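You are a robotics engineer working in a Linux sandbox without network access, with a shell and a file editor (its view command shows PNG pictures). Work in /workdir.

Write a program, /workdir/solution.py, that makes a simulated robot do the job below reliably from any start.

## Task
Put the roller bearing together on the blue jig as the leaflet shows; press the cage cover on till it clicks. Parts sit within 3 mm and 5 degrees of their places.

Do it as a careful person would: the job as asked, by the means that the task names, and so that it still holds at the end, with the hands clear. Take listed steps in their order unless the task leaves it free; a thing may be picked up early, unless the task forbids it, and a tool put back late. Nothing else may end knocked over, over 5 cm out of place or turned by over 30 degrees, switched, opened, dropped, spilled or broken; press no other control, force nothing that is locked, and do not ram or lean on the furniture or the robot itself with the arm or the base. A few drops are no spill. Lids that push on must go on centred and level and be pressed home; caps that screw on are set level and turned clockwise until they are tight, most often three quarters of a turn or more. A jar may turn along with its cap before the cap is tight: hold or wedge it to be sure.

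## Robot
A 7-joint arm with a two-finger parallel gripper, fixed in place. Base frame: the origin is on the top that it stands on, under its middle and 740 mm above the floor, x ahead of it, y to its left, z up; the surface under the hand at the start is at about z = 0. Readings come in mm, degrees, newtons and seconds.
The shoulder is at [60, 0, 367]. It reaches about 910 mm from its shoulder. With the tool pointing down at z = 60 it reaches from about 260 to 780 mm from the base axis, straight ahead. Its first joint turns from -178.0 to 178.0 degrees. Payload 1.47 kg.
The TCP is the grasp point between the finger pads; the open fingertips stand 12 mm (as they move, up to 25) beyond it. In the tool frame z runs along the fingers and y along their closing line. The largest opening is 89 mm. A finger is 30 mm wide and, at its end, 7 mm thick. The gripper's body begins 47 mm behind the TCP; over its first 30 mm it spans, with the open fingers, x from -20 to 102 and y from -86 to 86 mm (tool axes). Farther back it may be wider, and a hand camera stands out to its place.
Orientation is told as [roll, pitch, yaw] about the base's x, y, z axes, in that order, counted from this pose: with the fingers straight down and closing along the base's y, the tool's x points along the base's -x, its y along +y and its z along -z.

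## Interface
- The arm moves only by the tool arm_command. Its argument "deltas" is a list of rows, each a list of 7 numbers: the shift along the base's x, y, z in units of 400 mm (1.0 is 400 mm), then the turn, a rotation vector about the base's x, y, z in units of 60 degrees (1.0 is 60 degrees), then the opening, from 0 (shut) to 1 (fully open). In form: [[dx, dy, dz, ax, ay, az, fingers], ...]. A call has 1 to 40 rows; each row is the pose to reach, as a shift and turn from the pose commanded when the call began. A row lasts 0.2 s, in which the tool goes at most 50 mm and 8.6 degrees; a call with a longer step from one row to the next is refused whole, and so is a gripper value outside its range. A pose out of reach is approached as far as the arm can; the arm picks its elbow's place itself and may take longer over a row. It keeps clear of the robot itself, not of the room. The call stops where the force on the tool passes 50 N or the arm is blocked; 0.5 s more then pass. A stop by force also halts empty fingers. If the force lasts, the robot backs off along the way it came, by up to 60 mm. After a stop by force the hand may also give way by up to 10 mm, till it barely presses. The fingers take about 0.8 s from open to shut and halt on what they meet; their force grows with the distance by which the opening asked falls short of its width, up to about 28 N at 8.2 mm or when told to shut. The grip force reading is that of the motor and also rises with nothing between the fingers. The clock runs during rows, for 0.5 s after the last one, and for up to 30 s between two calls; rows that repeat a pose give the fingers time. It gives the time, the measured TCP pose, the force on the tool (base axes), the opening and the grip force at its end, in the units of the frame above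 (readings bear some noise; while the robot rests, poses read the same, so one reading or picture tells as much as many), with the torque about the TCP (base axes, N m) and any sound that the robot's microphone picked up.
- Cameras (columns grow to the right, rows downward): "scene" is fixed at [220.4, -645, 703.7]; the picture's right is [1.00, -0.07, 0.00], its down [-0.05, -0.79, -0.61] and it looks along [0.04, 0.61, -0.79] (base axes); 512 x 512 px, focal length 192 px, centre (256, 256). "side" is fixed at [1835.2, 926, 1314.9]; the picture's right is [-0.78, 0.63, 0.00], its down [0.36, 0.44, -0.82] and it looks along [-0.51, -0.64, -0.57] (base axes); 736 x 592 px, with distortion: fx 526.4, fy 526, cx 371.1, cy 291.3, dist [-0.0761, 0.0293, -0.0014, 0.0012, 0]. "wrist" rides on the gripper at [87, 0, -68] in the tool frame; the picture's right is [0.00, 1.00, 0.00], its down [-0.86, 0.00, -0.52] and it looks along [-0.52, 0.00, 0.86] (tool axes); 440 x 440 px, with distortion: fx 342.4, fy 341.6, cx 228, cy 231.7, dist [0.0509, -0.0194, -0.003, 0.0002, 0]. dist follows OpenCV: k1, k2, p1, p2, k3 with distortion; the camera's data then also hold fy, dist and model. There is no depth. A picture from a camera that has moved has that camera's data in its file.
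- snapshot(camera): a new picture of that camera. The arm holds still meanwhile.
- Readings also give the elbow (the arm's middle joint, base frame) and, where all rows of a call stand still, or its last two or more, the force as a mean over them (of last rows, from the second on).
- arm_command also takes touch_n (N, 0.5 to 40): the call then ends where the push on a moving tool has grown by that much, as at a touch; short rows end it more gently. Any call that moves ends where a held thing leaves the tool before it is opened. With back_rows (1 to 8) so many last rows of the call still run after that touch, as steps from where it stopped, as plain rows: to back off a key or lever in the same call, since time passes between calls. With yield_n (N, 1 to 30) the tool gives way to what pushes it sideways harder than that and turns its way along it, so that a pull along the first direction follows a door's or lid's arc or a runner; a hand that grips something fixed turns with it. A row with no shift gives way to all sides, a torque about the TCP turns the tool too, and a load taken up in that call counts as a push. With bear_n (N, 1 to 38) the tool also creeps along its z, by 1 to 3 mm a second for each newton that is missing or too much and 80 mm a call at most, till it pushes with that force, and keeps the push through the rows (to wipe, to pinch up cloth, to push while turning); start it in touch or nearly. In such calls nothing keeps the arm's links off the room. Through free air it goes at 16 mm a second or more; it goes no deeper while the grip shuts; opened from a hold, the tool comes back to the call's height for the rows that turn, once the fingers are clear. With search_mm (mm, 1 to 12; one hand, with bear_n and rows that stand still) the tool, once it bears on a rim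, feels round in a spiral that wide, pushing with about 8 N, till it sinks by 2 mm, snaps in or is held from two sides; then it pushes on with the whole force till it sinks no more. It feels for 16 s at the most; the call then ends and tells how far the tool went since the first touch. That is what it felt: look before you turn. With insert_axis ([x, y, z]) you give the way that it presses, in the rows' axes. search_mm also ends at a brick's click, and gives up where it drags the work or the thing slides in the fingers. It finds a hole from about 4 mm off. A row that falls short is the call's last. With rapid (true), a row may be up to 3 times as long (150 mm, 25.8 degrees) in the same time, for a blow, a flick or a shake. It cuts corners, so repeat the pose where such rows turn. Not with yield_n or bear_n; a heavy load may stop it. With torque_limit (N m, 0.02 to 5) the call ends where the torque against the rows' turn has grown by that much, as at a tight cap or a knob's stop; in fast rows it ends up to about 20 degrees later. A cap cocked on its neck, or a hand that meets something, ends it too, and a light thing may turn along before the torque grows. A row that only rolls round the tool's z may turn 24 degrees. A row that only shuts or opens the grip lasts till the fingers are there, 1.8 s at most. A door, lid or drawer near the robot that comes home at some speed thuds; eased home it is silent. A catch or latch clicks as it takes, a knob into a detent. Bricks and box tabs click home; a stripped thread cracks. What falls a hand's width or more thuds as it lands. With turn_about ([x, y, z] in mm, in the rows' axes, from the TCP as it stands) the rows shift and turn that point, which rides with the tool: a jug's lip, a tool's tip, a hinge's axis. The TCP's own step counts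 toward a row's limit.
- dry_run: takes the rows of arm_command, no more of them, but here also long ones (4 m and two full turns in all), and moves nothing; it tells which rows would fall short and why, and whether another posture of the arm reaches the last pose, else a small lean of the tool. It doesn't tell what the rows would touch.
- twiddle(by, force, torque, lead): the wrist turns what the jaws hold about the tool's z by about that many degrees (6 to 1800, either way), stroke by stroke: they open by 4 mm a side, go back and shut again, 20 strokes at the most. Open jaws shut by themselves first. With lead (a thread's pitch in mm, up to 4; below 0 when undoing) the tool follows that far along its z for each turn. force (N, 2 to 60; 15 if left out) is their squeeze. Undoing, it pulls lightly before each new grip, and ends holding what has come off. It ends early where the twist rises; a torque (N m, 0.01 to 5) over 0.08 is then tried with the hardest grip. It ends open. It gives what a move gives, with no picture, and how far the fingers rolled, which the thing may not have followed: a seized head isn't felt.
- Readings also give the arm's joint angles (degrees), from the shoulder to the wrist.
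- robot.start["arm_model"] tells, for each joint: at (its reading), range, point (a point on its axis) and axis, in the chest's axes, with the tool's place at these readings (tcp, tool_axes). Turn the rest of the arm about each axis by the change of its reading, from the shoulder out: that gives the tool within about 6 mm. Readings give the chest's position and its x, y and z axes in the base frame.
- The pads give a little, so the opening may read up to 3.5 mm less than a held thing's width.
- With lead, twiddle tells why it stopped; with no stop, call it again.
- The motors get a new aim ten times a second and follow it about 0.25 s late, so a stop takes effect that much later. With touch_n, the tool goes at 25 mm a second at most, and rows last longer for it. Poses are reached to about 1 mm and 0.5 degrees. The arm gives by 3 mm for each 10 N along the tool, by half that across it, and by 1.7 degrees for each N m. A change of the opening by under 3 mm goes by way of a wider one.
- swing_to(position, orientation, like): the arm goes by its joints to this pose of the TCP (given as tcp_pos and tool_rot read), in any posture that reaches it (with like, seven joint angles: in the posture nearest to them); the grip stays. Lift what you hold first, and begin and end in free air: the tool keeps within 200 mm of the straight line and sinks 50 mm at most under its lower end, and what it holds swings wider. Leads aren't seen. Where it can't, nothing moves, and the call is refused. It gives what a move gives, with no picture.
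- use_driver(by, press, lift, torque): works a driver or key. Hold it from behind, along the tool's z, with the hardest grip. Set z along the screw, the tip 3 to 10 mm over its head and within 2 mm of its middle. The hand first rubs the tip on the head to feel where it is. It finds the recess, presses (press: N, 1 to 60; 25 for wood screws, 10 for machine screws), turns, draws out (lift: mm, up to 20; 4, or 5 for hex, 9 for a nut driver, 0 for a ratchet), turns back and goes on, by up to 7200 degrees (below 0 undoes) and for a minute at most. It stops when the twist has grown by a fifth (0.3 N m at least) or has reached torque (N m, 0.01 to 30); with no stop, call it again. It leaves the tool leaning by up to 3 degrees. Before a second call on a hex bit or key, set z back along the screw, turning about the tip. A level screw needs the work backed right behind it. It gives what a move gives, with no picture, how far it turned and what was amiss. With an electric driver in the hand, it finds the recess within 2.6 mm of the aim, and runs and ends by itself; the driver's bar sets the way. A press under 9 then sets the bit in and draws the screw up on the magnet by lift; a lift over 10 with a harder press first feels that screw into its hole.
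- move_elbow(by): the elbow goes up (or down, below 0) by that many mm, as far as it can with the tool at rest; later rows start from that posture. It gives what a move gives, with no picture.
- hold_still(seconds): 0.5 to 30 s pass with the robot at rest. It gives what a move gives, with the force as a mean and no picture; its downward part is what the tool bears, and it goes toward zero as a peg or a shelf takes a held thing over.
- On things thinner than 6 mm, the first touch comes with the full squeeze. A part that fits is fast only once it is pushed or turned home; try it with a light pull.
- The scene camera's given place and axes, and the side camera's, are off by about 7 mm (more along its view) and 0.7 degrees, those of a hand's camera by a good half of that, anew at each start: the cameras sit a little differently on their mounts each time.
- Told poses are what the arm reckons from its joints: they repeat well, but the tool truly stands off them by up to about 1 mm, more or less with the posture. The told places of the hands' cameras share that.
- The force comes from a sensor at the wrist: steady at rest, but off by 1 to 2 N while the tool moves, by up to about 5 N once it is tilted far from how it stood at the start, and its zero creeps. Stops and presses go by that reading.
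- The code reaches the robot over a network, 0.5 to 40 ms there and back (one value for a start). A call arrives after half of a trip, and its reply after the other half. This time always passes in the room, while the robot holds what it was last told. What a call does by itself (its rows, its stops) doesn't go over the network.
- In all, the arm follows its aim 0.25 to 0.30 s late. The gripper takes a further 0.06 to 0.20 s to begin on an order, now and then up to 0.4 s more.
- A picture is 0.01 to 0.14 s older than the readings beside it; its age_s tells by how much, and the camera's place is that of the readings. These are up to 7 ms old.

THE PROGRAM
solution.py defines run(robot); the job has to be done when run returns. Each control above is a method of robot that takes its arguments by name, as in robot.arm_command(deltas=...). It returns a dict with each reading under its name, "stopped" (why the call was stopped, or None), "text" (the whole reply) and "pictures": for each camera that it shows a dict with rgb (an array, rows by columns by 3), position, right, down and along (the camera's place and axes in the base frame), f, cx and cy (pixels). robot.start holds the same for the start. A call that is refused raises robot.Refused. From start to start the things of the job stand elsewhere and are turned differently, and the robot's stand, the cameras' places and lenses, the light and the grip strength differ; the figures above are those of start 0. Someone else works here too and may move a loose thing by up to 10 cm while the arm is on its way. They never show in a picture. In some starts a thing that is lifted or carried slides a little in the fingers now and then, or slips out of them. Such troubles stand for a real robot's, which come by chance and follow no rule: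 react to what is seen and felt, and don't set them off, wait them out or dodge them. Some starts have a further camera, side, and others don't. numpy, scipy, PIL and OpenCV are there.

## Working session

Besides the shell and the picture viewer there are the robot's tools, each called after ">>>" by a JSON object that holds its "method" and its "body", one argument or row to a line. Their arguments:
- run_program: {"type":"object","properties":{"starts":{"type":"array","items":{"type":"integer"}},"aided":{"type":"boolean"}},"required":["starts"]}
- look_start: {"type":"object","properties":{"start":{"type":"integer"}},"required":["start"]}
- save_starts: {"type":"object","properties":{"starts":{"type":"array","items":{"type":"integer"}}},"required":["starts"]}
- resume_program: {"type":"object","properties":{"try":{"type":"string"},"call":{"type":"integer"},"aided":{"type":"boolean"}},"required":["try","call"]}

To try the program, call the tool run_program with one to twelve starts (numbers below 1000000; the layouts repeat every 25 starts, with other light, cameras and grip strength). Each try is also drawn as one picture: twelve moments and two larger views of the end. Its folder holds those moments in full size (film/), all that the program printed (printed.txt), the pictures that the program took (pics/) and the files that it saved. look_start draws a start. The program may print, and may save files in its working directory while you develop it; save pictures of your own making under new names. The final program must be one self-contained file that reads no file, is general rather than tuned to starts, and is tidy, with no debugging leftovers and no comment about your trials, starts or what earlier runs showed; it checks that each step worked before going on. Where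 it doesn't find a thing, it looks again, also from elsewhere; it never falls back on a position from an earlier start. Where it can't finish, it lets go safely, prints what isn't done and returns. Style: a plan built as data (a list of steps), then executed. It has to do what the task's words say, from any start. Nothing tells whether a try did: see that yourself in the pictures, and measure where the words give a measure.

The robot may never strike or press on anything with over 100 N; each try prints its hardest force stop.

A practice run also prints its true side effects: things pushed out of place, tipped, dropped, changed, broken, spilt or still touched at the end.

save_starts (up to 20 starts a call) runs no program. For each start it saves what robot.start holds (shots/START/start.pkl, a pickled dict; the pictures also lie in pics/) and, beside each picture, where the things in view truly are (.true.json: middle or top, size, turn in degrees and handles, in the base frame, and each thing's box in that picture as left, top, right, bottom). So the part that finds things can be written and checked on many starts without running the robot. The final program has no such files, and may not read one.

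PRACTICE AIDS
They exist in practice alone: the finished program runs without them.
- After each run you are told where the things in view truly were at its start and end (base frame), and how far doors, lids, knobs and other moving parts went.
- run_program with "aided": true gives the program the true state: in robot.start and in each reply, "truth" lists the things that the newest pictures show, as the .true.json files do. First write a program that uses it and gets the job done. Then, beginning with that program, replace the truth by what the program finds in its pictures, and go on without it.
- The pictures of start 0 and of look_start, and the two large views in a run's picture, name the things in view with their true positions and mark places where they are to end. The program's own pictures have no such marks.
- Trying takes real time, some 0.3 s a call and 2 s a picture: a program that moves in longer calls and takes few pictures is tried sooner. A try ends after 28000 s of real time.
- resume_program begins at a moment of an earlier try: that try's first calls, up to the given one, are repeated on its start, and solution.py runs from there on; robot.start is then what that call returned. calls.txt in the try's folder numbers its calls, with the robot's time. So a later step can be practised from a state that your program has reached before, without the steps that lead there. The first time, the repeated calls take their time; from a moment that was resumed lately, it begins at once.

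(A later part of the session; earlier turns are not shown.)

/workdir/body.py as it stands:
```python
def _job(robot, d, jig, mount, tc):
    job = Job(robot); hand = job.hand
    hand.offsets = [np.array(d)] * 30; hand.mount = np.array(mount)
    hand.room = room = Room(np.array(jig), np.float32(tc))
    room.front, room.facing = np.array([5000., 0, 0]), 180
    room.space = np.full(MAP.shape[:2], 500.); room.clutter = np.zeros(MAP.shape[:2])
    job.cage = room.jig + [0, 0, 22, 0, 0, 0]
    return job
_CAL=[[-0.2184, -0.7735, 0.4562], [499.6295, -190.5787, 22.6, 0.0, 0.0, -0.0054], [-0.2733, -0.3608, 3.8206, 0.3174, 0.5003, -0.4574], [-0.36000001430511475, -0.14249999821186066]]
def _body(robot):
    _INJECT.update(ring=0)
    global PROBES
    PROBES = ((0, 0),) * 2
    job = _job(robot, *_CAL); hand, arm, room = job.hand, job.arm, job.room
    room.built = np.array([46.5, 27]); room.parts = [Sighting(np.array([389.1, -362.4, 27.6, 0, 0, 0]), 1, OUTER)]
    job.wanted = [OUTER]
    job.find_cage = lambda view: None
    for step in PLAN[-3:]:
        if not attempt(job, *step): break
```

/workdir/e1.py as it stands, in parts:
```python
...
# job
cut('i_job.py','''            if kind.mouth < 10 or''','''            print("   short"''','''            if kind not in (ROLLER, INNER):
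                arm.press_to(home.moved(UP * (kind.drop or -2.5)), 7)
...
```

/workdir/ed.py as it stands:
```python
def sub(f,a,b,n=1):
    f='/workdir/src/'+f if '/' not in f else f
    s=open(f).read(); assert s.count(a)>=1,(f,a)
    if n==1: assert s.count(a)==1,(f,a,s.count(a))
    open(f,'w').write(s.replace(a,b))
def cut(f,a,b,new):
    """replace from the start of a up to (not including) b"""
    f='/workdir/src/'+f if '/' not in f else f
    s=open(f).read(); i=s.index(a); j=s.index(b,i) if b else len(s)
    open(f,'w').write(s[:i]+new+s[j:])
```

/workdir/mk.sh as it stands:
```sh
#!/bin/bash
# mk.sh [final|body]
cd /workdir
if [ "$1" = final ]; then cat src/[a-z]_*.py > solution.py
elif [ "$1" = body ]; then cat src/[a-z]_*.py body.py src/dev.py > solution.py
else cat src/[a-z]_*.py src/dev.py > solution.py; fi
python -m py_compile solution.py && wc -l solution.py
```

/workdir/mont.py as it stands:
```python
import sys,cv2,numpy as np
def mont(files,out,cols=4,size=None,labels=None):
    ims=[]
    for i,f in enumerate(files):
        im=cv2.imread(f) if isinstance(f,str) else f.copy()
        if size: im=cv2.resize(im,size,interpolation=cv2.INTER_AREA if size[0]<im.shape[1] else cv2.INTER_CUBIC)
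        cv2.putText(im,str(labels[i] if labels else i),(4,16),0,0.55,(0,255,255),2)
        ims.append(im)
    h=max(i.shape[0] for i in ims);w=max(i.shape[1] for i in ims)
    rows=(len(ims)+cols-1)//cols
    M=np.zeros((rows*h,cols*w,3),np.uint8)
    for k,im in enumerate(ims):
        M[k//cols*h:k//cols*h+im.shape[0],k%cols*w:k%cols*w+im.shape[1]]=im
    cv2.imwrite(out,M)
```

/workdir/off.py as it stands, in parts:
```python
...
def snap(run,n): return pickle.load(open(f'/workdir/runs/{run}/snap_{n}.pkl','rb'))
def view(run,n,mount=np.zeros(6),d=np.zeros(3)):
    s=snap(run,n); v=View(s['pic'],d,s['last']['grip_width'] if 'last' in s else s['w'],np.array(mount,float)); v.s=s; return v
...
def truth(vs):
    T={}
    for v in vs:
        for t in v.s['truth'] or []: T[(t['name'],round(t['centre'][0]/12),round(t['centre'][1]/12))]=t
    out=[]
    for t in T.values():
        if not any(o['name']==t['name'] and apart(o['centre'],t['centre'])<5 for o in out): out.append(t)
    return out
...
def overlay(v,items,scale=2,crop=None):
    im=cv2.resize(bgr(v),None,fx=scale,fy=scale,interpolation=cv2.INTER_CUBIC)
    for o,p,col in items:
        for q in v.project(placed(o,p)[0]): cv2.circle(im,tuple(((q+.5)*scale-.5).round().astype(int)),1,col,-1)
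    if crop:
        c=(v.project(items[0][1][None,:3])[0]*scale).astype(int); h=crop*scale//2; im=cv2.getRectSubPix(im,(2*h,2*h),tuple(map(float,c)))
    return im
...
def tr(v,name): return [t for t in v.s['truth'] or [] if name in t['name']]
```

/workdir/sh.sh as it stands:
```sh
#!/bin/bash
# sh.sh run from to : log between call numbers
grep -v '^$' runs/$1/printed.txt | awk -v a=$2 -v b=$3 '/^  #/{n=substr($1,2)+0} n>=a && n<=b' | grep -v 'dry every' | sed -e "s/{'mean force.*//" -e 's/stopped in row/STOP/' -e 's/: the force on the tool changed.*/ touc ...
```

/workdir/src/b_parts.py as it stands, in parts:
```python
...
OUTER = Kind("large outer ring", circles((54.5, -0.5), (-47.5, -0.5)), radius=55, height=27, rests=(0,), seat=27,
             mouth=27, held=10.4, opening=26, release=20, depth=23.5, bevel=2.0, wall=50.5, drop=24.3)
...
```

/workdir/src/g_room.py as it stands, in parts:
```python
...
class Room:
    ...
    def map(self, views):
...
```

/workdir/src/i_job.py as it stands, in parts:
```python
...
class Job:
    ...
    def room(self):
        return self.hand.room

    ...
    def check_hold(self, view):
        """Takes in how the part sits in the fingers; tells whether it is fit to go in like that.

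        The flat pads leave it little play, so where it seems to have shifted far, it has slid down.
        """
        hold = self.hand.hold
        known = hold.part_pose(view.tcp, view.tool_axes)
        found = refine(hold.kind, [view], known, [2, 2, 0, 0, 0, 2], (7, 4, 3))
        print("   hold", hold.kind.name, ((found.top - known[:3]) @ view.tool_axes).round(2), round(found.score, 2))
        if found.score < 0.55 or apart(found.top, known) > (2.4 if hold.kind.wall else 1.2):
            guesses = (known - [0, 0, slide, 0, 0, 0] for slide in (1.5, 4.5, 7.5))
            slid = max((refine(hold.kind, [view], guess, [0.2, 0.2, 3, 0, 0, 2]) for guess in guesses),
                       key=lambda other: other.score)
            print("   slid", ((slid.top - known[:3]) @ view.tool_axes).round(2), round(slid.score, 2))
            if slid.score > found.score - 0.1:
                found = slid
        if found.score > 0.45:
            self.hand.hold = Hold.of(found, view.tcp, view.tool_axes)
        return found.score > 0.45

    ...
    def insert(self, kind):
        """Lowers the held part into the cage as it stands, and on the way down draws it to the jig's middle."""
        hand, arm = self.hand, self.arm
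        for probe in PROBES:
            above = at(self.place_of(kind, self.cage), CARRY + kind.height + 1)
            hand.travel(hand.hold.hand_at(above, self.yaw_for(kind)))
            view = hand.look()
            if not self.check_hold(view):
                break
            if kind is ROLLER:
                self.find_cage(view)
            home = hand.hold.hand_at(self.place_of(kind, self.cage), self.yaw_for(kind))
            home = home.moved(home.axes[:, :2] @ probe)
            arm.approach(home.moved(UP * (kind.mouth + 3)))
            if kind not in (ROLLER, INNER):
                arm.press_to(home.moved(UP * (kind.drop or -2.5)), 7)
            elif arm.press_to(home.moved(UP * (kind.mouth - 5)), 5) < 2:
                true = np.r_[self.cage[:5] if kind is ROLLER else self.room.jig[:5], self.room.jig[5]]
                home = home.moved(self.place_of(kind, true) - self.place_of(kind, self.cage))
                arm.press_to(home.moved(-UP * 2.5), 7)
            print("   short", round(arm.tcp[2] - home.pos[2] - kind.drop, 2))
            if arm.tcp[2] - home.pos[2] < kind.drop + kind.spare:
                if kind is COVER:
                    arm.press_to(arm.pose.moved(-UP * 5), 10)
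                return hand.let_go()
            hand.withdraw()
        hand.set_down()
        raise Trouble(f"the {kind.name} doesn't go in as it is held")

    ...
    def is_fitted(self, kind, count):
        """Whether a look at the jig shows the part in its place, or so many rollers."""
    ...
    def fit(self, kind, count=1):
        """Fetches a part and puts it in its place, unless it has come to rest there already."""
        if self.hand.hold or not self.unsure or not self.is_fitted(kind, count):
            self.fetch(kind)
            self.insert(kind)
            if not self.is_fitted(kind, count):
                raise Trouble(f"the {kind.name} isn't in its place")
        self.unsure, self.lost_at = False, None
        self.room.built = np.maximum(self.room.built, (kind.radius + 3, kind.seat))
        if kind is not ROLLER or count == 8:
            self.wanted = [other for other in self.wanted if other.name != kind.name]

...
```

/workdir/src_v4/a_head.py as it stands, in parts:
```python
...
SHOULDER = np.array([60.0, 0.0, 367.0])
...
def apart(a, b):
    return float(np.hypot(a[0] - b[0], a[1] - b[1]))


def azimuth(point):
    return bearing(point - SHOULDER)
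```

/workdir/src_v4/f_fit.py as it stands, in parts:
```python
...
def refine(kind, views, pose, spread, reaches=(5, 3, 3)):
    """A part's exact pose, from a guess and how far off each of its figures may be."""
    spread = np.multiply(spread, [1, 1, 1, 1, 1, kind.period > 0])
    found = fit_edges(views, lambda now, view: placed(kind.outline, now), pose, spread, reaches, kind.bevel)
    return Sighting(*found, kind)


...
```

```bash
cd /workdir && ./sh.sh 028_start307 0 34 170 | grep -v 'snap' | head -40; cat pv.py; python - <<'EOF'
from off import *
for run in ('022_start234','022_start241'):
    for n in (6,16,17,18): print(run,n,[t for t in snap(run,n)['truth'] if 'leaf' in t['name']])
EOF
```

```text
  #1 1  t619.3 [338.6 -370.0 85.4] [-0.1 18.0 119.8] F[0.3 -0.2 -0.1] w25.6 g0.0 J[-47 24 -8 144 -16 -5 22]  
  #4 5  t622.5 [424.9 -327.3 134.0] [0.0 -0.1 135.0] F[0.1 0.0 -0.2] w25.6 g0.2 J[-55 22 13 124 -8 35 9]  
  #6 4  t624.0 [425.6 -325.3 64.5] [0.0 -0.1 135.0] F[0.0 -0.2 -0.2] w25.6 g0.1 J[-52 32 9 123 -12 26 12]  
   pin large outer ring [ 0.1 -0.5 -0. ] [27.6  0.   0. ] 1.0
  #8 4  t625.4 [426.4 -326.4 55.9] [0.0 0.0 135.0] F[0.0 0.1 -0.1] w25.6 g0.1 J[-52 34 9 122 -12 25 12]  
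  #9 4  t626.8 [426.0 -325.9 55.5] [0.0 -0.1 135.0] F[0.3 -0.1 -0.3] w25.6 g0.0 J[-51 34 9 123 -12 25 12]  
  #10 12 {'touch_n': 4.0} t629.7 [425.8 -325.6 28.7] [0.0 -0.1 135.0] F[0.2 0.2 -0.2] w25.6 g0.1 J[-50 38 8 122 -13 22 12]  
  #11 1  t631.1 [425.6 -325.9 28.7] [0.1 0.0 135.0] F[-0.1 -1.4 -0.1] w10.3 g20.1 J[-50 38 8 122 -13 22 12]  
  #12 8  t633.2 [425.7 -325.5 85.9] [0.0 0.1 135.0] F[0.2 -0.3 -5.4] w10.3 g20.0 J[-54 29 12 124 -12 28 12]  
  #14 7  t635.4 [534.8 -154.5 86.6] [0.0 0.1 134.9] F[0.2 0.0 -5.8] w10.3 g19.9 J[-32 30 13 121 -14 30 37]  
   hold large outer ring [ 0.1  -0.49 -0.  ] 0.42
   slid [ 0.05 -0.17  0.05] 0.31
  #18 8  t637.9 [510.4 31.1 92.0] [-0.1 0.1 180.0] F[0.0 -0.2 -5.5] w10.3 g19.5 J[-24 26 26 132 -24 27 22]  
  #19 5  t639.4 [509.6 30.3 50.9] [-0.2 0.1 179.9] F[0.6 -0.9 -5.4] w10.3 g20.1 J[-20 32 21 130 -30 22 25]  
  #20 13 {'touch_n': 4.0} t641.2 [509.6 30.6 40.3] [-0.1 0.1 180.0] F[0.2 -0.3 -5.6] w10.3 g20.0 J[-19 34 19 130 -31 21 26] STOP 6 touch
  #21 1  t642.3 [510.2 30.6 40.8] [-0.3 0.2 179.9] F[0.8 -0.9 0.9] w19.9 g0.1 J[-19 34 19 130 -30 21 26]  
  #22 6  t644.1 [509.4 30.4 83.4] [-0.1 0.2 180.0] F[0.5 0.1 -0.1] w19.9 g0.0 J[-23 27 24 132 -25 26 22]  
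lower the outer ring over the rollers: the large outer ring doesn't go in as it is held
  #24 8  t646.4 [464.2 -172.3 158.1] [0.1 0.2 153.0] F[0.0 -0.1 -0.1] w19.9 g0.0 J[-44 12 20 135 -7 34 9]  
   seated large outer ring [0.76 1.54 0.  ] 0.45
  #26 1  t647.5 [464.3 -172.1 158.0] [0.1 0.2 152.5] F[0.2 0.1 -0.3] w25.9 g0.0 J[-44 12 20 135 -7 34 10]  
  #29 7  t651.0 [510.2 30.6 134.3] [0.0 0.1 -179.9] F[0.0 0.0 -0.3] w25.9 g0.0 J[-28 19 31 132 -18 33 17]  
  #31 4  t652.5 [510.1 32.8 64.4] [0.0 0.0 -179.9] F[0.2 -0.2 -0.2] w25.9 g0.1 J[-21 30 22 131 -28 24 24]  
   pin large outer ring [ 0.4 -0.1 -0. ] [27.6 -0.   0. ] 0.96
  #33 4  t653.9 [510.4 32.9 55.6] [0.0 0.1 -179.9] F[0.4 0.0 -0.1] w25.9 g0.0 J[-20 31 21 130 -29 23 25]  
  #34 12 {'touch_n': 4.0} t655.4 [510.2 32.8 48.2] [0.0 0.0 -179.9] F[-0.1 -0.3 -0.2] w25.9 g0.1 J[-19 32 20 130 -30 22 26] STOP 5 touch
lower the outer ring over the rollers: a finger met something on its way round the large outer ring
import sys,pickle,cv2
from mont import mont
ims=[];L=[]
for a in sys.argv[1:]:
    run,ns=a.split(':')
    for n in ns.split(','):
        s=pickle.load(open(f'/workdir/runs/{run}/snap_{n}.pkl','rb')); ims.append(s['pic']['rgb'][:,:,::-1].copy()); L.append(f'{run[-8:]} {n}')
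mont(ims,'v/a.png',min(4,len(ims)),labels=L)
022_start234 6 [{'name': 'leaflet', 'centre': [595.0, 469.0, 133.0], 'size': [420.0, 193.0, 265.0], 'yaw': -89.0, 'tilt': 0, 'foot_top_z': [0.0, 265.0]}]
022_start234 16 [{'name': 'leaflet', 'centre': [539.0, -760.0, 133.0], 'size': [420.0, 193.0, 265.0], 'yaw': -90.0, 'tilt': 0, 'foot_top_z': [0.0, 265.0]}]
022_start234 17 []
022_start234 18 []
022_start241 6 [{'name': 'leaflet', 'centre': [548.0, 561.0, 133.0], 'size': [420.0, 193.0, 265.0], 'yaw': -88.0, 'tilt': 0, 'foot_top_z': [0.0, 265.0]}]
022_start241 16 [{'name': 'leaflet', 'centre': [489.0, -710.0, 133.0], 'size': [420.0, 193.0, 265.0], 'yaw': -90.0, 'tilt': 0, 'foot_top_z': [0.0, 265.0]}]
022_start241 17 []
022_start241 18 []
```

```bash
cd /workdir && grep -n "snap" runs/028_start307/printed.txt | head -12 | tr '\n' ' '; python pv.py 022_start234:6,16 022_start241:6,16 028_start307:2,3,9,10
```

```text
5:  #5 snap 1 7:  #7 snap 2 16:  #15 snap 3 29:  #25 snap 4 35:  #30 snap 5 37:  #32 snap 6 45:  #38 snap 7 51:  #43 snap 8 53:  #45 snap 9 62:  #53 snap 10 72:  #60 snap 11 
```

View /workdir/v/a.png

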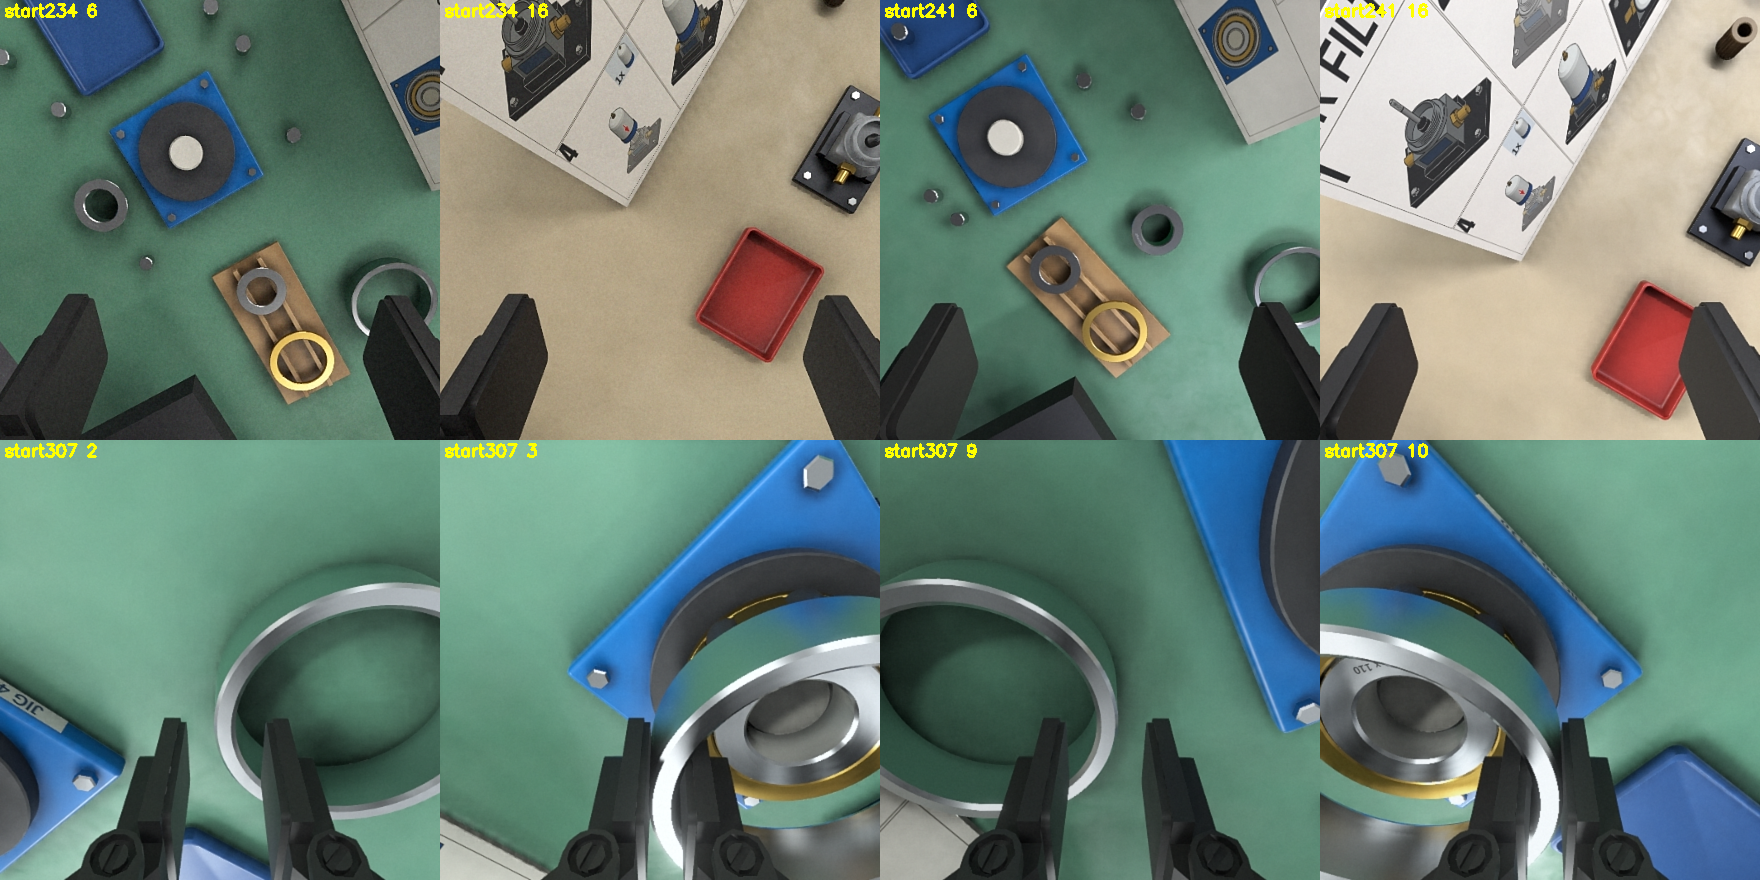

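```bash
cd /workdir && cat > t30.py <<'EOF'
from off import *
exec(open('body.py').read().split('def _body')[0])
d,jig,m,tc=map(np.array,_CAL)
run='028_start307'; ims=[]
for a,b in ((2,3),(9,10)):
    near=view(run,a,m,d); v=view(run,b,m,d)
    t=tr(v,'outer')[0]; print(t)
    side=np.sign((np.array(t['centre'])-v.tcp)@v.tool_axes[:,1])
    k=np.r_[v.tcp+v.tool_axes@[0,side*50.5,24.7-23.5],0,0,0]
    f=refine(OUTER,[v],k,[2,2,0,0,0,2],(7,4,3)); print(f.pose-k,f.score)
    g=refine(OUTER,[v],k,[1,1,2,4,4,2],(12,7,4,3)); print(g.pose-k,g.score)
    ims.append(overlay(v,[(OUTER.outline,k,(0,0,255)),(OUTER.outline,g.pose,(0,255,0))]))
cv2.imwrite('v/a.png',np.hstack(ims))
import json
R=[]
for f in sorted(glob.glob('runs/01[34]_*')):
    run=os.path.basename(f); T=truth([type('V',(),{'s':snap(run,n)}) for n in range(1,22)])
    P=[t for t in T if any(w in t['name'] for w in ('flat steel','pronged','ribbed inner','large outer','bearing roller','cage cover'))]
    az=[azimuth(np.array(t['centre'])) for t in P]; out=[apart(t['centre'],SHOULDER) for t in P]
    O=[(t['name'],t['centre'][:2],t['foot_top_z'][1]) for t in T if t['foot_top_z'][1]>120]
    print(run[-3:],len(P),round(min(az)),round(max(az)),round(max(out)),[round(a) for a,o in zip(az,out) if o>600 and abs(a)>40],O)
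EOF
python t30.py 2>&1 | cut -c1-260
```

```text
{'name': 'large outer ring', 'centre': [500.0, -189.0, 71.0], 'size': [110.0, 110.0, 27.0], 'yaw': 56.0, 'tilt': 1, 'foot_top_z': [56.0, 86.0]}
[0.3  0.26 0.   0.   0.   0.  ] 0.4166666666666667
[0.17 0.07 0.02 0.33 0.12 0.  ] 0.45138888888888895
{'name': 'large outer ring', 'centre': [499.0, -191.0, 71.0], 'size': [110.0, 110.0, 27.0], 'yaw': 85.0, 'tilt': 1, 'foot_top_z': [57.0, 86.0]}
[ 0.81 -1.23  0.    0.    0.    0.  ] 0.4166666666666667
[-0.08 -0.39 -0.51  0.96 -0.1   0.  ] 0.48611111111111116
Traceback (most recent call last):
  File "/workdir/t30.py", line 17, in <module>
    run=os.path.basename(f); T=truth([type('V',(),{'s':snap(run,n)}) for n in range(1,22)])
                                                       ~~~~^^^^^^^
  File "/workdir/off.py", line 5, in snap
    def snap(run,n): return pickle.load(open(f'/workdir/runs/{run}/snap_{n}.pkl','rb'))
                                        ~~~~^^^^^^^^^^^^^^^^^^^^^^^^^^^^^^^^^^^^^^^^^^
FileNotFoundError: [Errno 2] No such file or directory: '/workdir/runs/013_start100/snap_21.pkl'
```

View /workdir/v/a.png

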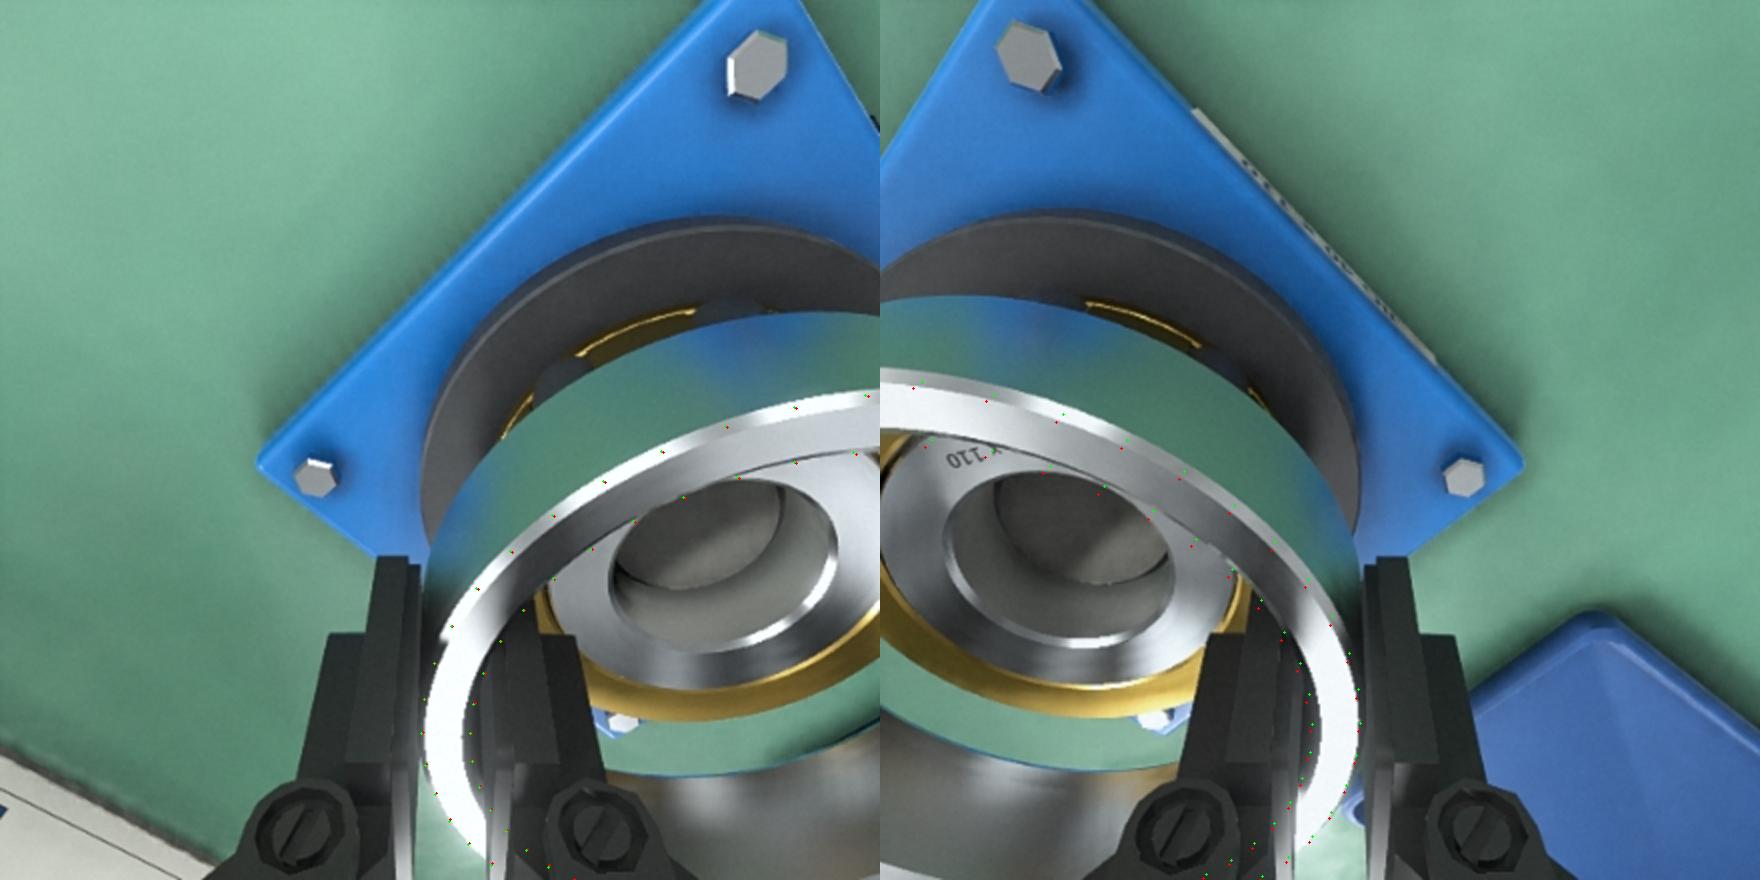

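```bash
cd /workdir && cat > e3.py <<'EOF'
from ed import *
sub('i_job.py','''            if not self.check_hold(view):
                break
''','''            if not kind.wall and not self.check_hold(view):
                break
''')
sub('i_job.py','apart(found.top, known) > (2.4 if hold.kind.wall else 1.2):','apart(found.top, known) > 1.2:')
EOF
python e3.py; sed -i 's/range(1,22)\])/range(1,min(22,nsnap(run)+1))])/' t30.py; python t30.py 2>&1 | tail -n +7 | cut -c1-200; sed -i 's/PROBES = ((0, 0),) \* 2/PROBES = ((1.5, 0),) * 2/' body.py; ./mk.sh body
```

```text
100 13 -37 41 794 [41] [('leaflet', [729.0, -124.0], 265.0)]
101 13 -69 -10 716 [] [('leaflet', [453.0, 92.0], 265.0)]
102 13 -32 37 765 [] [('leaflet', [288.0, 346.0], 265.0)]
103 13 7 96 755 [] [('leaflet', [385.0, 544.0], 265.0)]
104 13 -17 41 760 [41] [('leaflet', [300.0, 436.0], 265.0)]
105 13 -24 48 765 [46] [('leaflet', [255.0, 452.0], 265.0)]
106 13 17 87 722 [] [('leaflet', [466.0, 599.0], 265.0)]
107 13 -55 -4 768 [] [('leaflet', [485.0, 129.0], 265.0)]
108 13 -34 35 714 [] [('leaflet', [288.0, 345.0], 265.0)]
109 13 25 88 825 [65, 62, 61, 88, 59, 84] [('leaflet', [595.0, 469.0], 265.0), ('leaflet', [539.0, -760.0], 265.0)]
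110 13 -5 59 707 [54, 40] [('leaflet', [109.0, 454.0], 265.0)]
111 13 -33 35 802 [] [('leaflet', [360.0, 426.0], 265.0)]
112 13 -87 13 800 [-64, -75] [('leaflet', [579.0, -290.0], 265.0)]
113 13 -36 40 691 [40] [('leaflet', [273.0, 401.0], 265.0)]
114 13 -53 33 718 [] [('leaflet', [673.0, 104.0], 265.0)]
115 13 -45 38 779 [] [('leaflet', [325.0, 396.0], 265.0)]
116 13 23 92 756 [68, 80, 86, 78, 92] [('leaflet', [548.0, 561.0], 265.0), ('leaflet', [489.0, -710.0], 265.0)]
117 13 -22 41 811 [] [('leaflet', [285.0, 353.0], 265.0)]
118 13 -50 43 763 [43] [('leaflet', [673.0, -158.0], 265.0)]
119 13 -33 42 802 [] [('leaflet', [262.0, 407.0], 265.0)]
120 13 -48 38 727 [] [('leaflet', [665.0, -175.0], 265.0)]
121 13 -72 -10 725 [] [('leaflet', [518.0, 89.0], 265.0)]
122 13 -32 39 753 [] [('leaflet', [291.0, 346.0], 265.0)]
123 13 -37 26 799 [] [('leaflet', [377.0, 362.0], 265.0)]
1497 solution.py
```

>>> {"method": "resume_program", "body": {
  "try": "023_start307",
  "call": 540,
  "aided": true
}}

```text
start 307: the program ran to its end; ended at 701 s after 67 calls; force stops 0; side effects: none; picture: runs/029_start307/film.png
truly, at the start (base frame, mm): flat steel ring middle [682.0, -287.0, 21.0], turned 22.0 degrees; pronged cage middle [377.0, -52.0, 11.0], turned -162.0 degrees; ribbed inner ring middle [601.0, -64.0, 11.0], turned 105.0 degrees; large outer ring middle [805.0, -49.0, 14.0], turned 44.0 degrees; bearing roller middle [251.0, -173.0, 13.0], turned 73.0 degrees; bearing roller middle [261.0, -24.0, 9.0], turned -61.0 degrees; bearing roller middle [376.0, -457.0, 9.0], turned -166.0 degrees; bearing roller middle [181.0, -172.0, 13.0], turned 78.0 degrees; bearing roller middle [505.0, -343.0, 9.0], turned -3.0 degrees; bearing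 roller middle [322.0, -314.0, 9.0], turned -159.0 degrees; bearing roller middle [485.0, -78.0, 9.0], turned 168.0 degrees; bearing roller middle [472.0, -396.0, 9.0], turned 142.0 degrees; cage cover middle [789.0, -243.0, 20.0], turned 22.0 degrees; leaflet middle [485.0, 129.0, 133.0], turned -3.0 degrees
truly, at the end (base frame, mm): flat steel ring middle [500.0, -190.0, 25.0], turned 9.0 degrees; pronged cage middle [501.0, -191.0, 33.0], turned -179.0 degrees; ribbed inner ring middle [500.0, -191.0, 38.0], turned 61.0 degrees; large outer ring middle [499.0, -191.0, 36.0], turned 70.0 degrees; bearing roller middle [500.0, -153.0, 36.0], turned -46.0 degrees; bearing roller middle [463.0, -192.0, 36.0], turned -62.0 degrees; bearing roller middle [474.0, -165.0, 36.0], turned -77.0 degrees; bearing roller middle [475.0, -217.0, 36.0], turned 148.0 degrees; cage cover middle [501.0, -191.0, 47.0], turned 97.0 degrees; shallow tray middle [262.0, -196.0, 6.0], turned 4.0 degrees; leaflet middle [485.0, 129.0, 133.0], turned -3.0 degrees; ring rest middle [743.0, -262.0, 9.0], turned 22.0 degrees
```

```bash
cd /workdir && ./sh.sh 029_start307 0 70 150 | grep -v 'snap' | head -48 | cut -c1-140
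```

```text
  #1 1  t619.3 [338.6 -370.0 85.4] [-0.1 18.0 119.8] F[0.3 -0.2 -0.1] w25.6 g0.0 J[-47 24 -8 144 -16 -5 22]  
  #4 5  t622.5 [424.9 -327.2 133.7] [-0.1 0.0 135.2] F[0.0 0.1 0.3] w25.6 g0.2 J[-55 22 13 124 -9 35 9]  
  #6 4  t623.9 [425.4 -325.4 65.1] [-0.1 0.0 135.2] F[0.3 -0.2 -0.4] w25.6 g0.1 J[-52 32 10 123 -12 26 12]  
   pin large outer ring [ 0.2 -0.2 -0. ] [27.6  0.   0. ] 1.0
  #8 4  t625.4 [426.0 -325.6 55.5] [-0.1 0.0 135.2] F[0.3 -0.2 -0.3] w25.6 g0.1 J[-52 34 9 123 -12 24 12]  
  #9 12 {'touch_n': 4.0} t628.3 [426.1 -325.9 28.9] [-0.1 0.0 135.2] F[0.2 -0.2 -0.1] w25.6 g0.2 J[-51 38 8 122 -13 21 12]  
  #10 1  t629.5 [425.8 -326.0 28.8] [0.0 0.0 135.1] F[-0.3 -0.6 0.2] w10.3 g19.9 J[-51 38 8 122 -13 22 12]  
  #11 8  t631.8 [425.7 -325.9 86.2] [0.3 0.0 135.0] F[0.4 -0.1 -0.1] w0.0 g15.5 J[-52 29 10 124 -10 28 11]  
lower the outer ring over the rollers: the part slipped out of the fingers
  #12 1  t632.7 [425.6 -325.9 86.2] [0.3 0.0 135.0] F[0.2 0.1 -0.2] w7.9 g0.1 J[-52 29 10 124 -10 28 11]  
  #14 6  t634.7 [463.9 -172.4 157.5] [-0.4 0.2 153.4] F[0.2 -0.1 -0.1] w7.9 g0.1 J[-46 12 23 135 -7 34 9]  
   seated large outer ring [1.42 0.82 0.  ] 0.47
  #16 1  t636.3 [464.0 -172.6 157.4] [-0.4 0.2 153.4] F[0.1 0.2 -0.1] w88.3 g0.1 J[-46 12 23 135 -7 34 9]  
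  #18 8  t638.5 [352.5 -341.9 299.9] [-0.5 31.0 130.5] F[-0.1 0.2 -0.2] w88.3 g0.1 J[-56 -18 8 153 9 14 -7]  
  #21 3  t639.7 [396.0 -299.5 299.7] [-0.3 31.0 138.1] F[0.0 -0.1 -0.1] w88.3 g0.0 J[-50 -18 10 153 10 14 -7]  
  #24 3  t640.9 [432.2 -252.4 300.3] [-0.3 31.0 146.0] F[-0.2 -0.3 -0.5] w88.3 g0.1 J[-44 -18 12 153 12 14 -9]  
   askew large outer ring []
  #26 1  t647.1 [432.6 -252.1 300.1] [-0.3 31.0 145.9] F[0.1 -0.5 -0.1] w26.4 g0.1 J[-44 -18 12 153 12 14 -9]  
  #29 7  t650.6 [437.4 -332.2 133.5] [-0.4 0.0 119.8] F[0.1 0.1 -0.2] w26.4 g0.0 J[-59 25 17 121 -12 36 27]  
  #31 4  t652.0 [437.3 -332.5 65.2] [-0.4 0.1 119.9] F[0.1 -0.1 0.1] w26.4 g0.1 J[-55 34 13 120 -15 27 29]  
   pin large outer ring [-0.3 -0.6 -0. ] [27.6  0.   0. ] 1.0
  #33 4  t653.5 [437.5 -333.7 55.4] [-0.4 0.1 119.9] F[0.3 0.0 -0.3] w26.4 g0.0 J[-55 36 12 120 -16 26 30]  
  #34 4  t654.9 [436.6 -332.8 55.5] [-0.4 0.1 119.9] F[0.2 -0.4 -0.2] w26.4 g0.0 J[-55 36 12 120 -16 26 30]  
  #35 12 {'touch_n': 4.0} t657.8 [437.2 -333.4 29.1] [-0.1 -0.2 119.9] F[-0.2 -0.2 -0.2] w26.4 g0.1 J[-53 40 11 118 -17 24 30]  
  #36 1  t659.0 [436.8 -333.9 28.9] [0.0 -0.2 119.9] F[-1.4 -0.9 -0.3] w10.3 g20.3 J[-53 40 10 118 -17 24 30]  
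  #37 8  t661.1 [436.6 -332.8 86.8] [0.0 -0.1 120.0] F[0.5 0.1 -5.7] w10.3 g19.8 J[-57 31 15 120 -15 30 29]  
  #39 7  t663.1 [535.1 -155.3 87.1] [0.1 -0.3 135.1] F[0.4 -0.3 -5.6] w10.3 g19.2 J[-39 32 20 120 -20 31 41]  
  #41 4  t664.5 [536.9 -156.7 80.1] [0.1 -0.3 135.1] F[-0.1 -0.1 -5.5] w10.3 g19.8 J[-38 33 19 120 -21 31 41]  
  #42 4  t665.9 [536.8 -155.9 81.0] [0.1 -0.3 135.1] F[-0.1 -0.3 -5.5] w10.3 g20.3 J[-38 33 19 120 -21 31 41]  
  #43 3 {'touch_n': 7} t667.0 [536.5 -156.6 75.8] [0.1 -0.3 135.1] F[0.1 0.0 -5.6] w10.3 g19.8 J[-38 34 19 120 -21 30 41]  
   short 0.61
  #44 1  t669.2 [536.5 -156.6 75.8] [0.1 -0.3 135.1] F[0.0 -0.3 -0.2] w19.9 g0.1 J[-38 34 19 120 -21 30 41]  
  #45 4  t670.5 [535.9 -156.1 82.7] [0.1 -0.3 135.1] F[0.1 -0.5 -0.1] w19.9 g0.0 J[-38 32 19 120 -20 31 41]  
  #47 4  t672.0 [473.0 -160.1 156.9] [0.0 0.1 129.5] F[-0.1 -0.4 0.0] w19.9 g0.2 J[-46 13 24 134 -9 34 36]  
   seated large outer ring [-0.1  -0.93  0.  ] 0.88
  #49 1  t673.3 [473.2 -160.0 156.8] [0.0 0.1 129.5] F[0.1 -0.2 -0.2] w0.0 g15.0 J[-46 13 24 134 -9 34 36]  
  #51 17  t677.3 [547.6 -212.4 93.8] [-0.2 -0.1 -113.6] F[0.3 0.0 -0.4] w0.0 g15.0 J[-58 40 37 112 -37 40 -65]  
  #52 12 {'touch_n': 5} t680.0 [547.6 -211.9 73.5] [-0.2 -0.1 -113.6] F[-0.7 -0.6 0.5] w0.0 g14.9 J[-57 43 35 111 -39 38 -64] STOP 11 touch
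  #53 4  t681.3 [547.8 -211.5 93.7] [-0.2 -0.2 -113.6] F[0.4 -0.2 -0.4] w0.0 g15.4 J[-58 40 36 112 -37 40 -65]  
  #55 4  t682.7 [450.4 -169.5 93.8] [-0.1 -0.2 -113.6] F[0.0 -0.4 -0.2] w0.0 g15.7 J[-66 26 39 136 -36 28 -64]  
  #56 12 {'touch_n': 5} t685.4 [450.2 -169.9 73.3] [-0.2 -0.1 -113.6] F[-0.3 -0.1 0.7] w0.0 g15.0 J[-63 29 35 135 -40 26 -61] STOP 11 touch
  #57 4  t686.7 [449.8 -169.1 93.9] [-0.1 -0.2 -113.6] F[-0.1 0.0 -0.3] w0.0 g15.3 J[-66 26 39 136 -36 28 -64]  
  #59 13  t689.9 [519.5 -142.0 94.1] [-0.1 0.0 156.6] F[0.1 -0.1 -0.1] w0.0 g15.3 J[-39 28 21 125 -20 30 20]  
  #60 12 {'touch_n': 5} t692.6 [520.7 -142.0 73.6] [-0.1 0.0 156.7] F[-0.1 -0.2 -0.2] w0.0 g15.2 J[-38 31 19 125 -22 27 22] STOP 11 touch
  #61 3  t693.8 [519.6 -142.2 93.3] [-0.1 0.0 156.7] F[-0.1 -0.4 -0.4] w0.0 g15.5 J[-39 28 21 125 -20 30 20]  
  #63 4  t695.2 [477.7 -239.6 93.7] [-0.1 0.0 156.7] F[0.4 0.2 -0.4] w0.0 g15.5 J[-50 28 19 125 -18 29 6]  
  #64 12 {'touch_n': 5} t697.9 [478.4 -239.9 73.5] [-0.1 0.0 156.7] F[-0.2 -0.1 0.2] w0.0 g15.3 J[-48 31 17 125 -19 27 7] STOP 11 touch
  #65 4  t699.2 [477.2 -239.5 93.4] [-0.1 0.0 156.7] F[0.1 -0.3 -0.1] w0.0 g15.8 J[-49 28 19 126 -18 29 6]  
```

```bash
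cd /workdir && sed -i 's/PROBES = ((1.5, 0),) \* 2/PROBES = ((0, 1.5),) * 2/' body.py; ./mk.sh body
```

```text
1497 solution.py
```

>>> {"method": "resume_program", "body": {
  "try": "023_start307",
  "call": 540
}}

```text
start 307: the program ran to its end; ended at 671 s after 41 calls; force stops 0; side effects: none; picture: runs/030_start307/film.png
truly, at the start (base frame, mm): flat steel ring middle [682.0, -287.0, 21.0], turned 22.0 degrees; pronged cage middle [377.0, -52.0, 11.0], turned -162.0 degrees; ribbed inner ring middle [601.0, -64.0, 11.0], turned 105.0 degrees; large outer ring middle [805.0, -49.0, 14.0], turned 44.0 degrees; bearing roller middle [251.0, -173.0, 13.0], turned 73.0 degrees; bearing roller middle [261.0, -24.0, 9.0], turned -61.0 degrees; bearing roller middle [376.0, -457.0, 9.0], turned -166.0 degrees; bearing roller middle [181.0, -172.0, 13.0], turned 78.0 degrees; bearing roller middle [505.0, -343.0, 9.0], turned -3.0 degrees; bearing roller middle [322.0, -314.0, 9.0], turned -159.0 degrees; bearing roller middle [485.0, -78.0, 9.0], turned 168.0 degrees; bearing roller middle [472.0, -396.0, 9.0], turned 142.0 degrees; cage cover middle [789.0, -243.0, 20.0], turned 22.0 degrees; leaflet middle [485.0, 129.0, 133.0], turned -3.0 degrees
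truly, at the end (base frame, mm): pronged cage middle [501.0, -191.0, 33.0], turned -179.0 degrees; ribbed inner ring middle [500.0, -190.0, 38.0], turned 62.0 degrees; large outer ring middle [500.0, -192.0, 36.0], turned 57.0 degrees; bearing roller middle [500.0, -153.0, 36.0], turned -46.0 degrees; bearing roller middle [464.0, -191.0, 36.0], turned -62.0 degrees; bearing roller middle [473.0, -165.0, 36.0], turned -78.0 degrees; bearing roller middle [475.0, -217.0, 36.0], turned 149.0 degrees; cage cover middle [501.0, -191.0, 47.0], turned 97.0 degrees; shallow tray middle [262.0, -196.0, 6.0], turned 4.0 degrees; leaflet middle [485.0, 129.0, 133.0], turned -3.0 degrees; ring rest middle [743.0, -262.0, 9.0], turned 22.0 degrees
```

```bash
cd /workdir && grep -E '^   (short|seated|round)|^[a-z]' runs/030_start307/printed.txt; sed -i 's/PROBES = ((0, 1.5),) \* 2/PROBES = ((0, -1.5),) * 2/' body.py; ./mk.sh body
```

```text
   short -0.23
   seated large outer ring [-0.09 -1.36  0.  ] 0.88
   round [0.  0.1 0.  0. ]
cpu 1.8
1497 solution.py
```

>>> {"method": "resume_program", "body": {
  "try": "023_start307",
  "call": 540,
  "aided": true
}}

```text
start 307: the program ran to its end; ended at 673 s after 43 calls; force stops 0; side effects: none; picture: runs/031_start307/film.png
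truly, at the start (base frame, mm): flat steel ring middle [682.0, -287.0, 21.0], turned 22.0 degrees; pronged cage middle [377.0, -52.0, 11.0], turned -162.0 degrees; ribbed inner ring middle [601.0, -64.0, 11.0], turned 105.0 degrees; large outer ring middle [805.0, -49.0, 14.0], turned 44.0 degrees; bearing roller middle [251.0, -173.0, 13.0], turned 73.0 degrees; bearing roller middle [261.0, -24.0, 9.0], turned -61.0 degrees; bearing roller middle [376.0, -457.0, 9.0], turned -166.0 degrees; bearing roller middle [181.0, -172.0, 13.0], turned 78.0 degrees; bearing roller middle [505.0, -343.0, 9.0], turned -3.0 degrees; bearing roller middle [322.0, -314.0, 9.0], turned -159.0 degrees; bearing roller middle [485.0, -78.0, 9.0], turned 168.0 degrees; bearing roller middle [472.0, -396.0, 9.0], turned 142.0 degrees; cage cover middle [789.0, -243.0, 20.0], turned 22.0 degrees; leaflet middle [485.0, 129.0, 133.0], turned -3.0 degrees
truly, at the end (base frame, mm): pronged cage middle [501.0, -191.0, 33.0], turned -179.0 degrees; ribbed inner ring middle [500.0, -191.0, 38.0], turned 61.0 degrees; large outer ring middle [501.0, -192.0, 36.0], turned 56.0 degrees; bearing roller middle [500.0, -154.0, 36.0], turned -46.0 degrees; bearing roller middle [463.0, -192.0, 36.0], turned -61.0 degrees; bearing roller middle [474.0, -165.0, 36.0], turned -78.0 degrees; bearing roller middle [475.0, -217.0, 36.0], turned 149.0 degrees; cage cover middle [501.0, -191.0, 47.0], turned 97.0 degrees; shallow tray middle [262.0, -196.0, 6.0], turned 4.0 degrees; leaflet middle [485.0, 129.0, 133.0], turned -3.0 degrees; ring rest middle [743.0, -262.0, 9.0], turned 22.0 degrees
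```

```bash
cd /workdir && grep -E '^   (short|seated|round)|^[a-z]' runs/031_start307/printed.txt
```

```text
   short 0.19
   seated large outer ring [ 0.6  -1.77  0.  ] 0.86
   round [-0.1  0.  -0.1  0.1]
cpu 1.7
```

```bash
cd /workdir && cat > e4.py <<'EOF'
from ed import *
sub('i_job.py','''            if not self.is_fitted(kind, count):
                raise''','''            if not self.is_fitted(kind, count):
                self.lost_at = self.room.jig[:3]
                raise''')
EOF
python e4.py; ./mk.sh
```

```text
1479 solution.py
```

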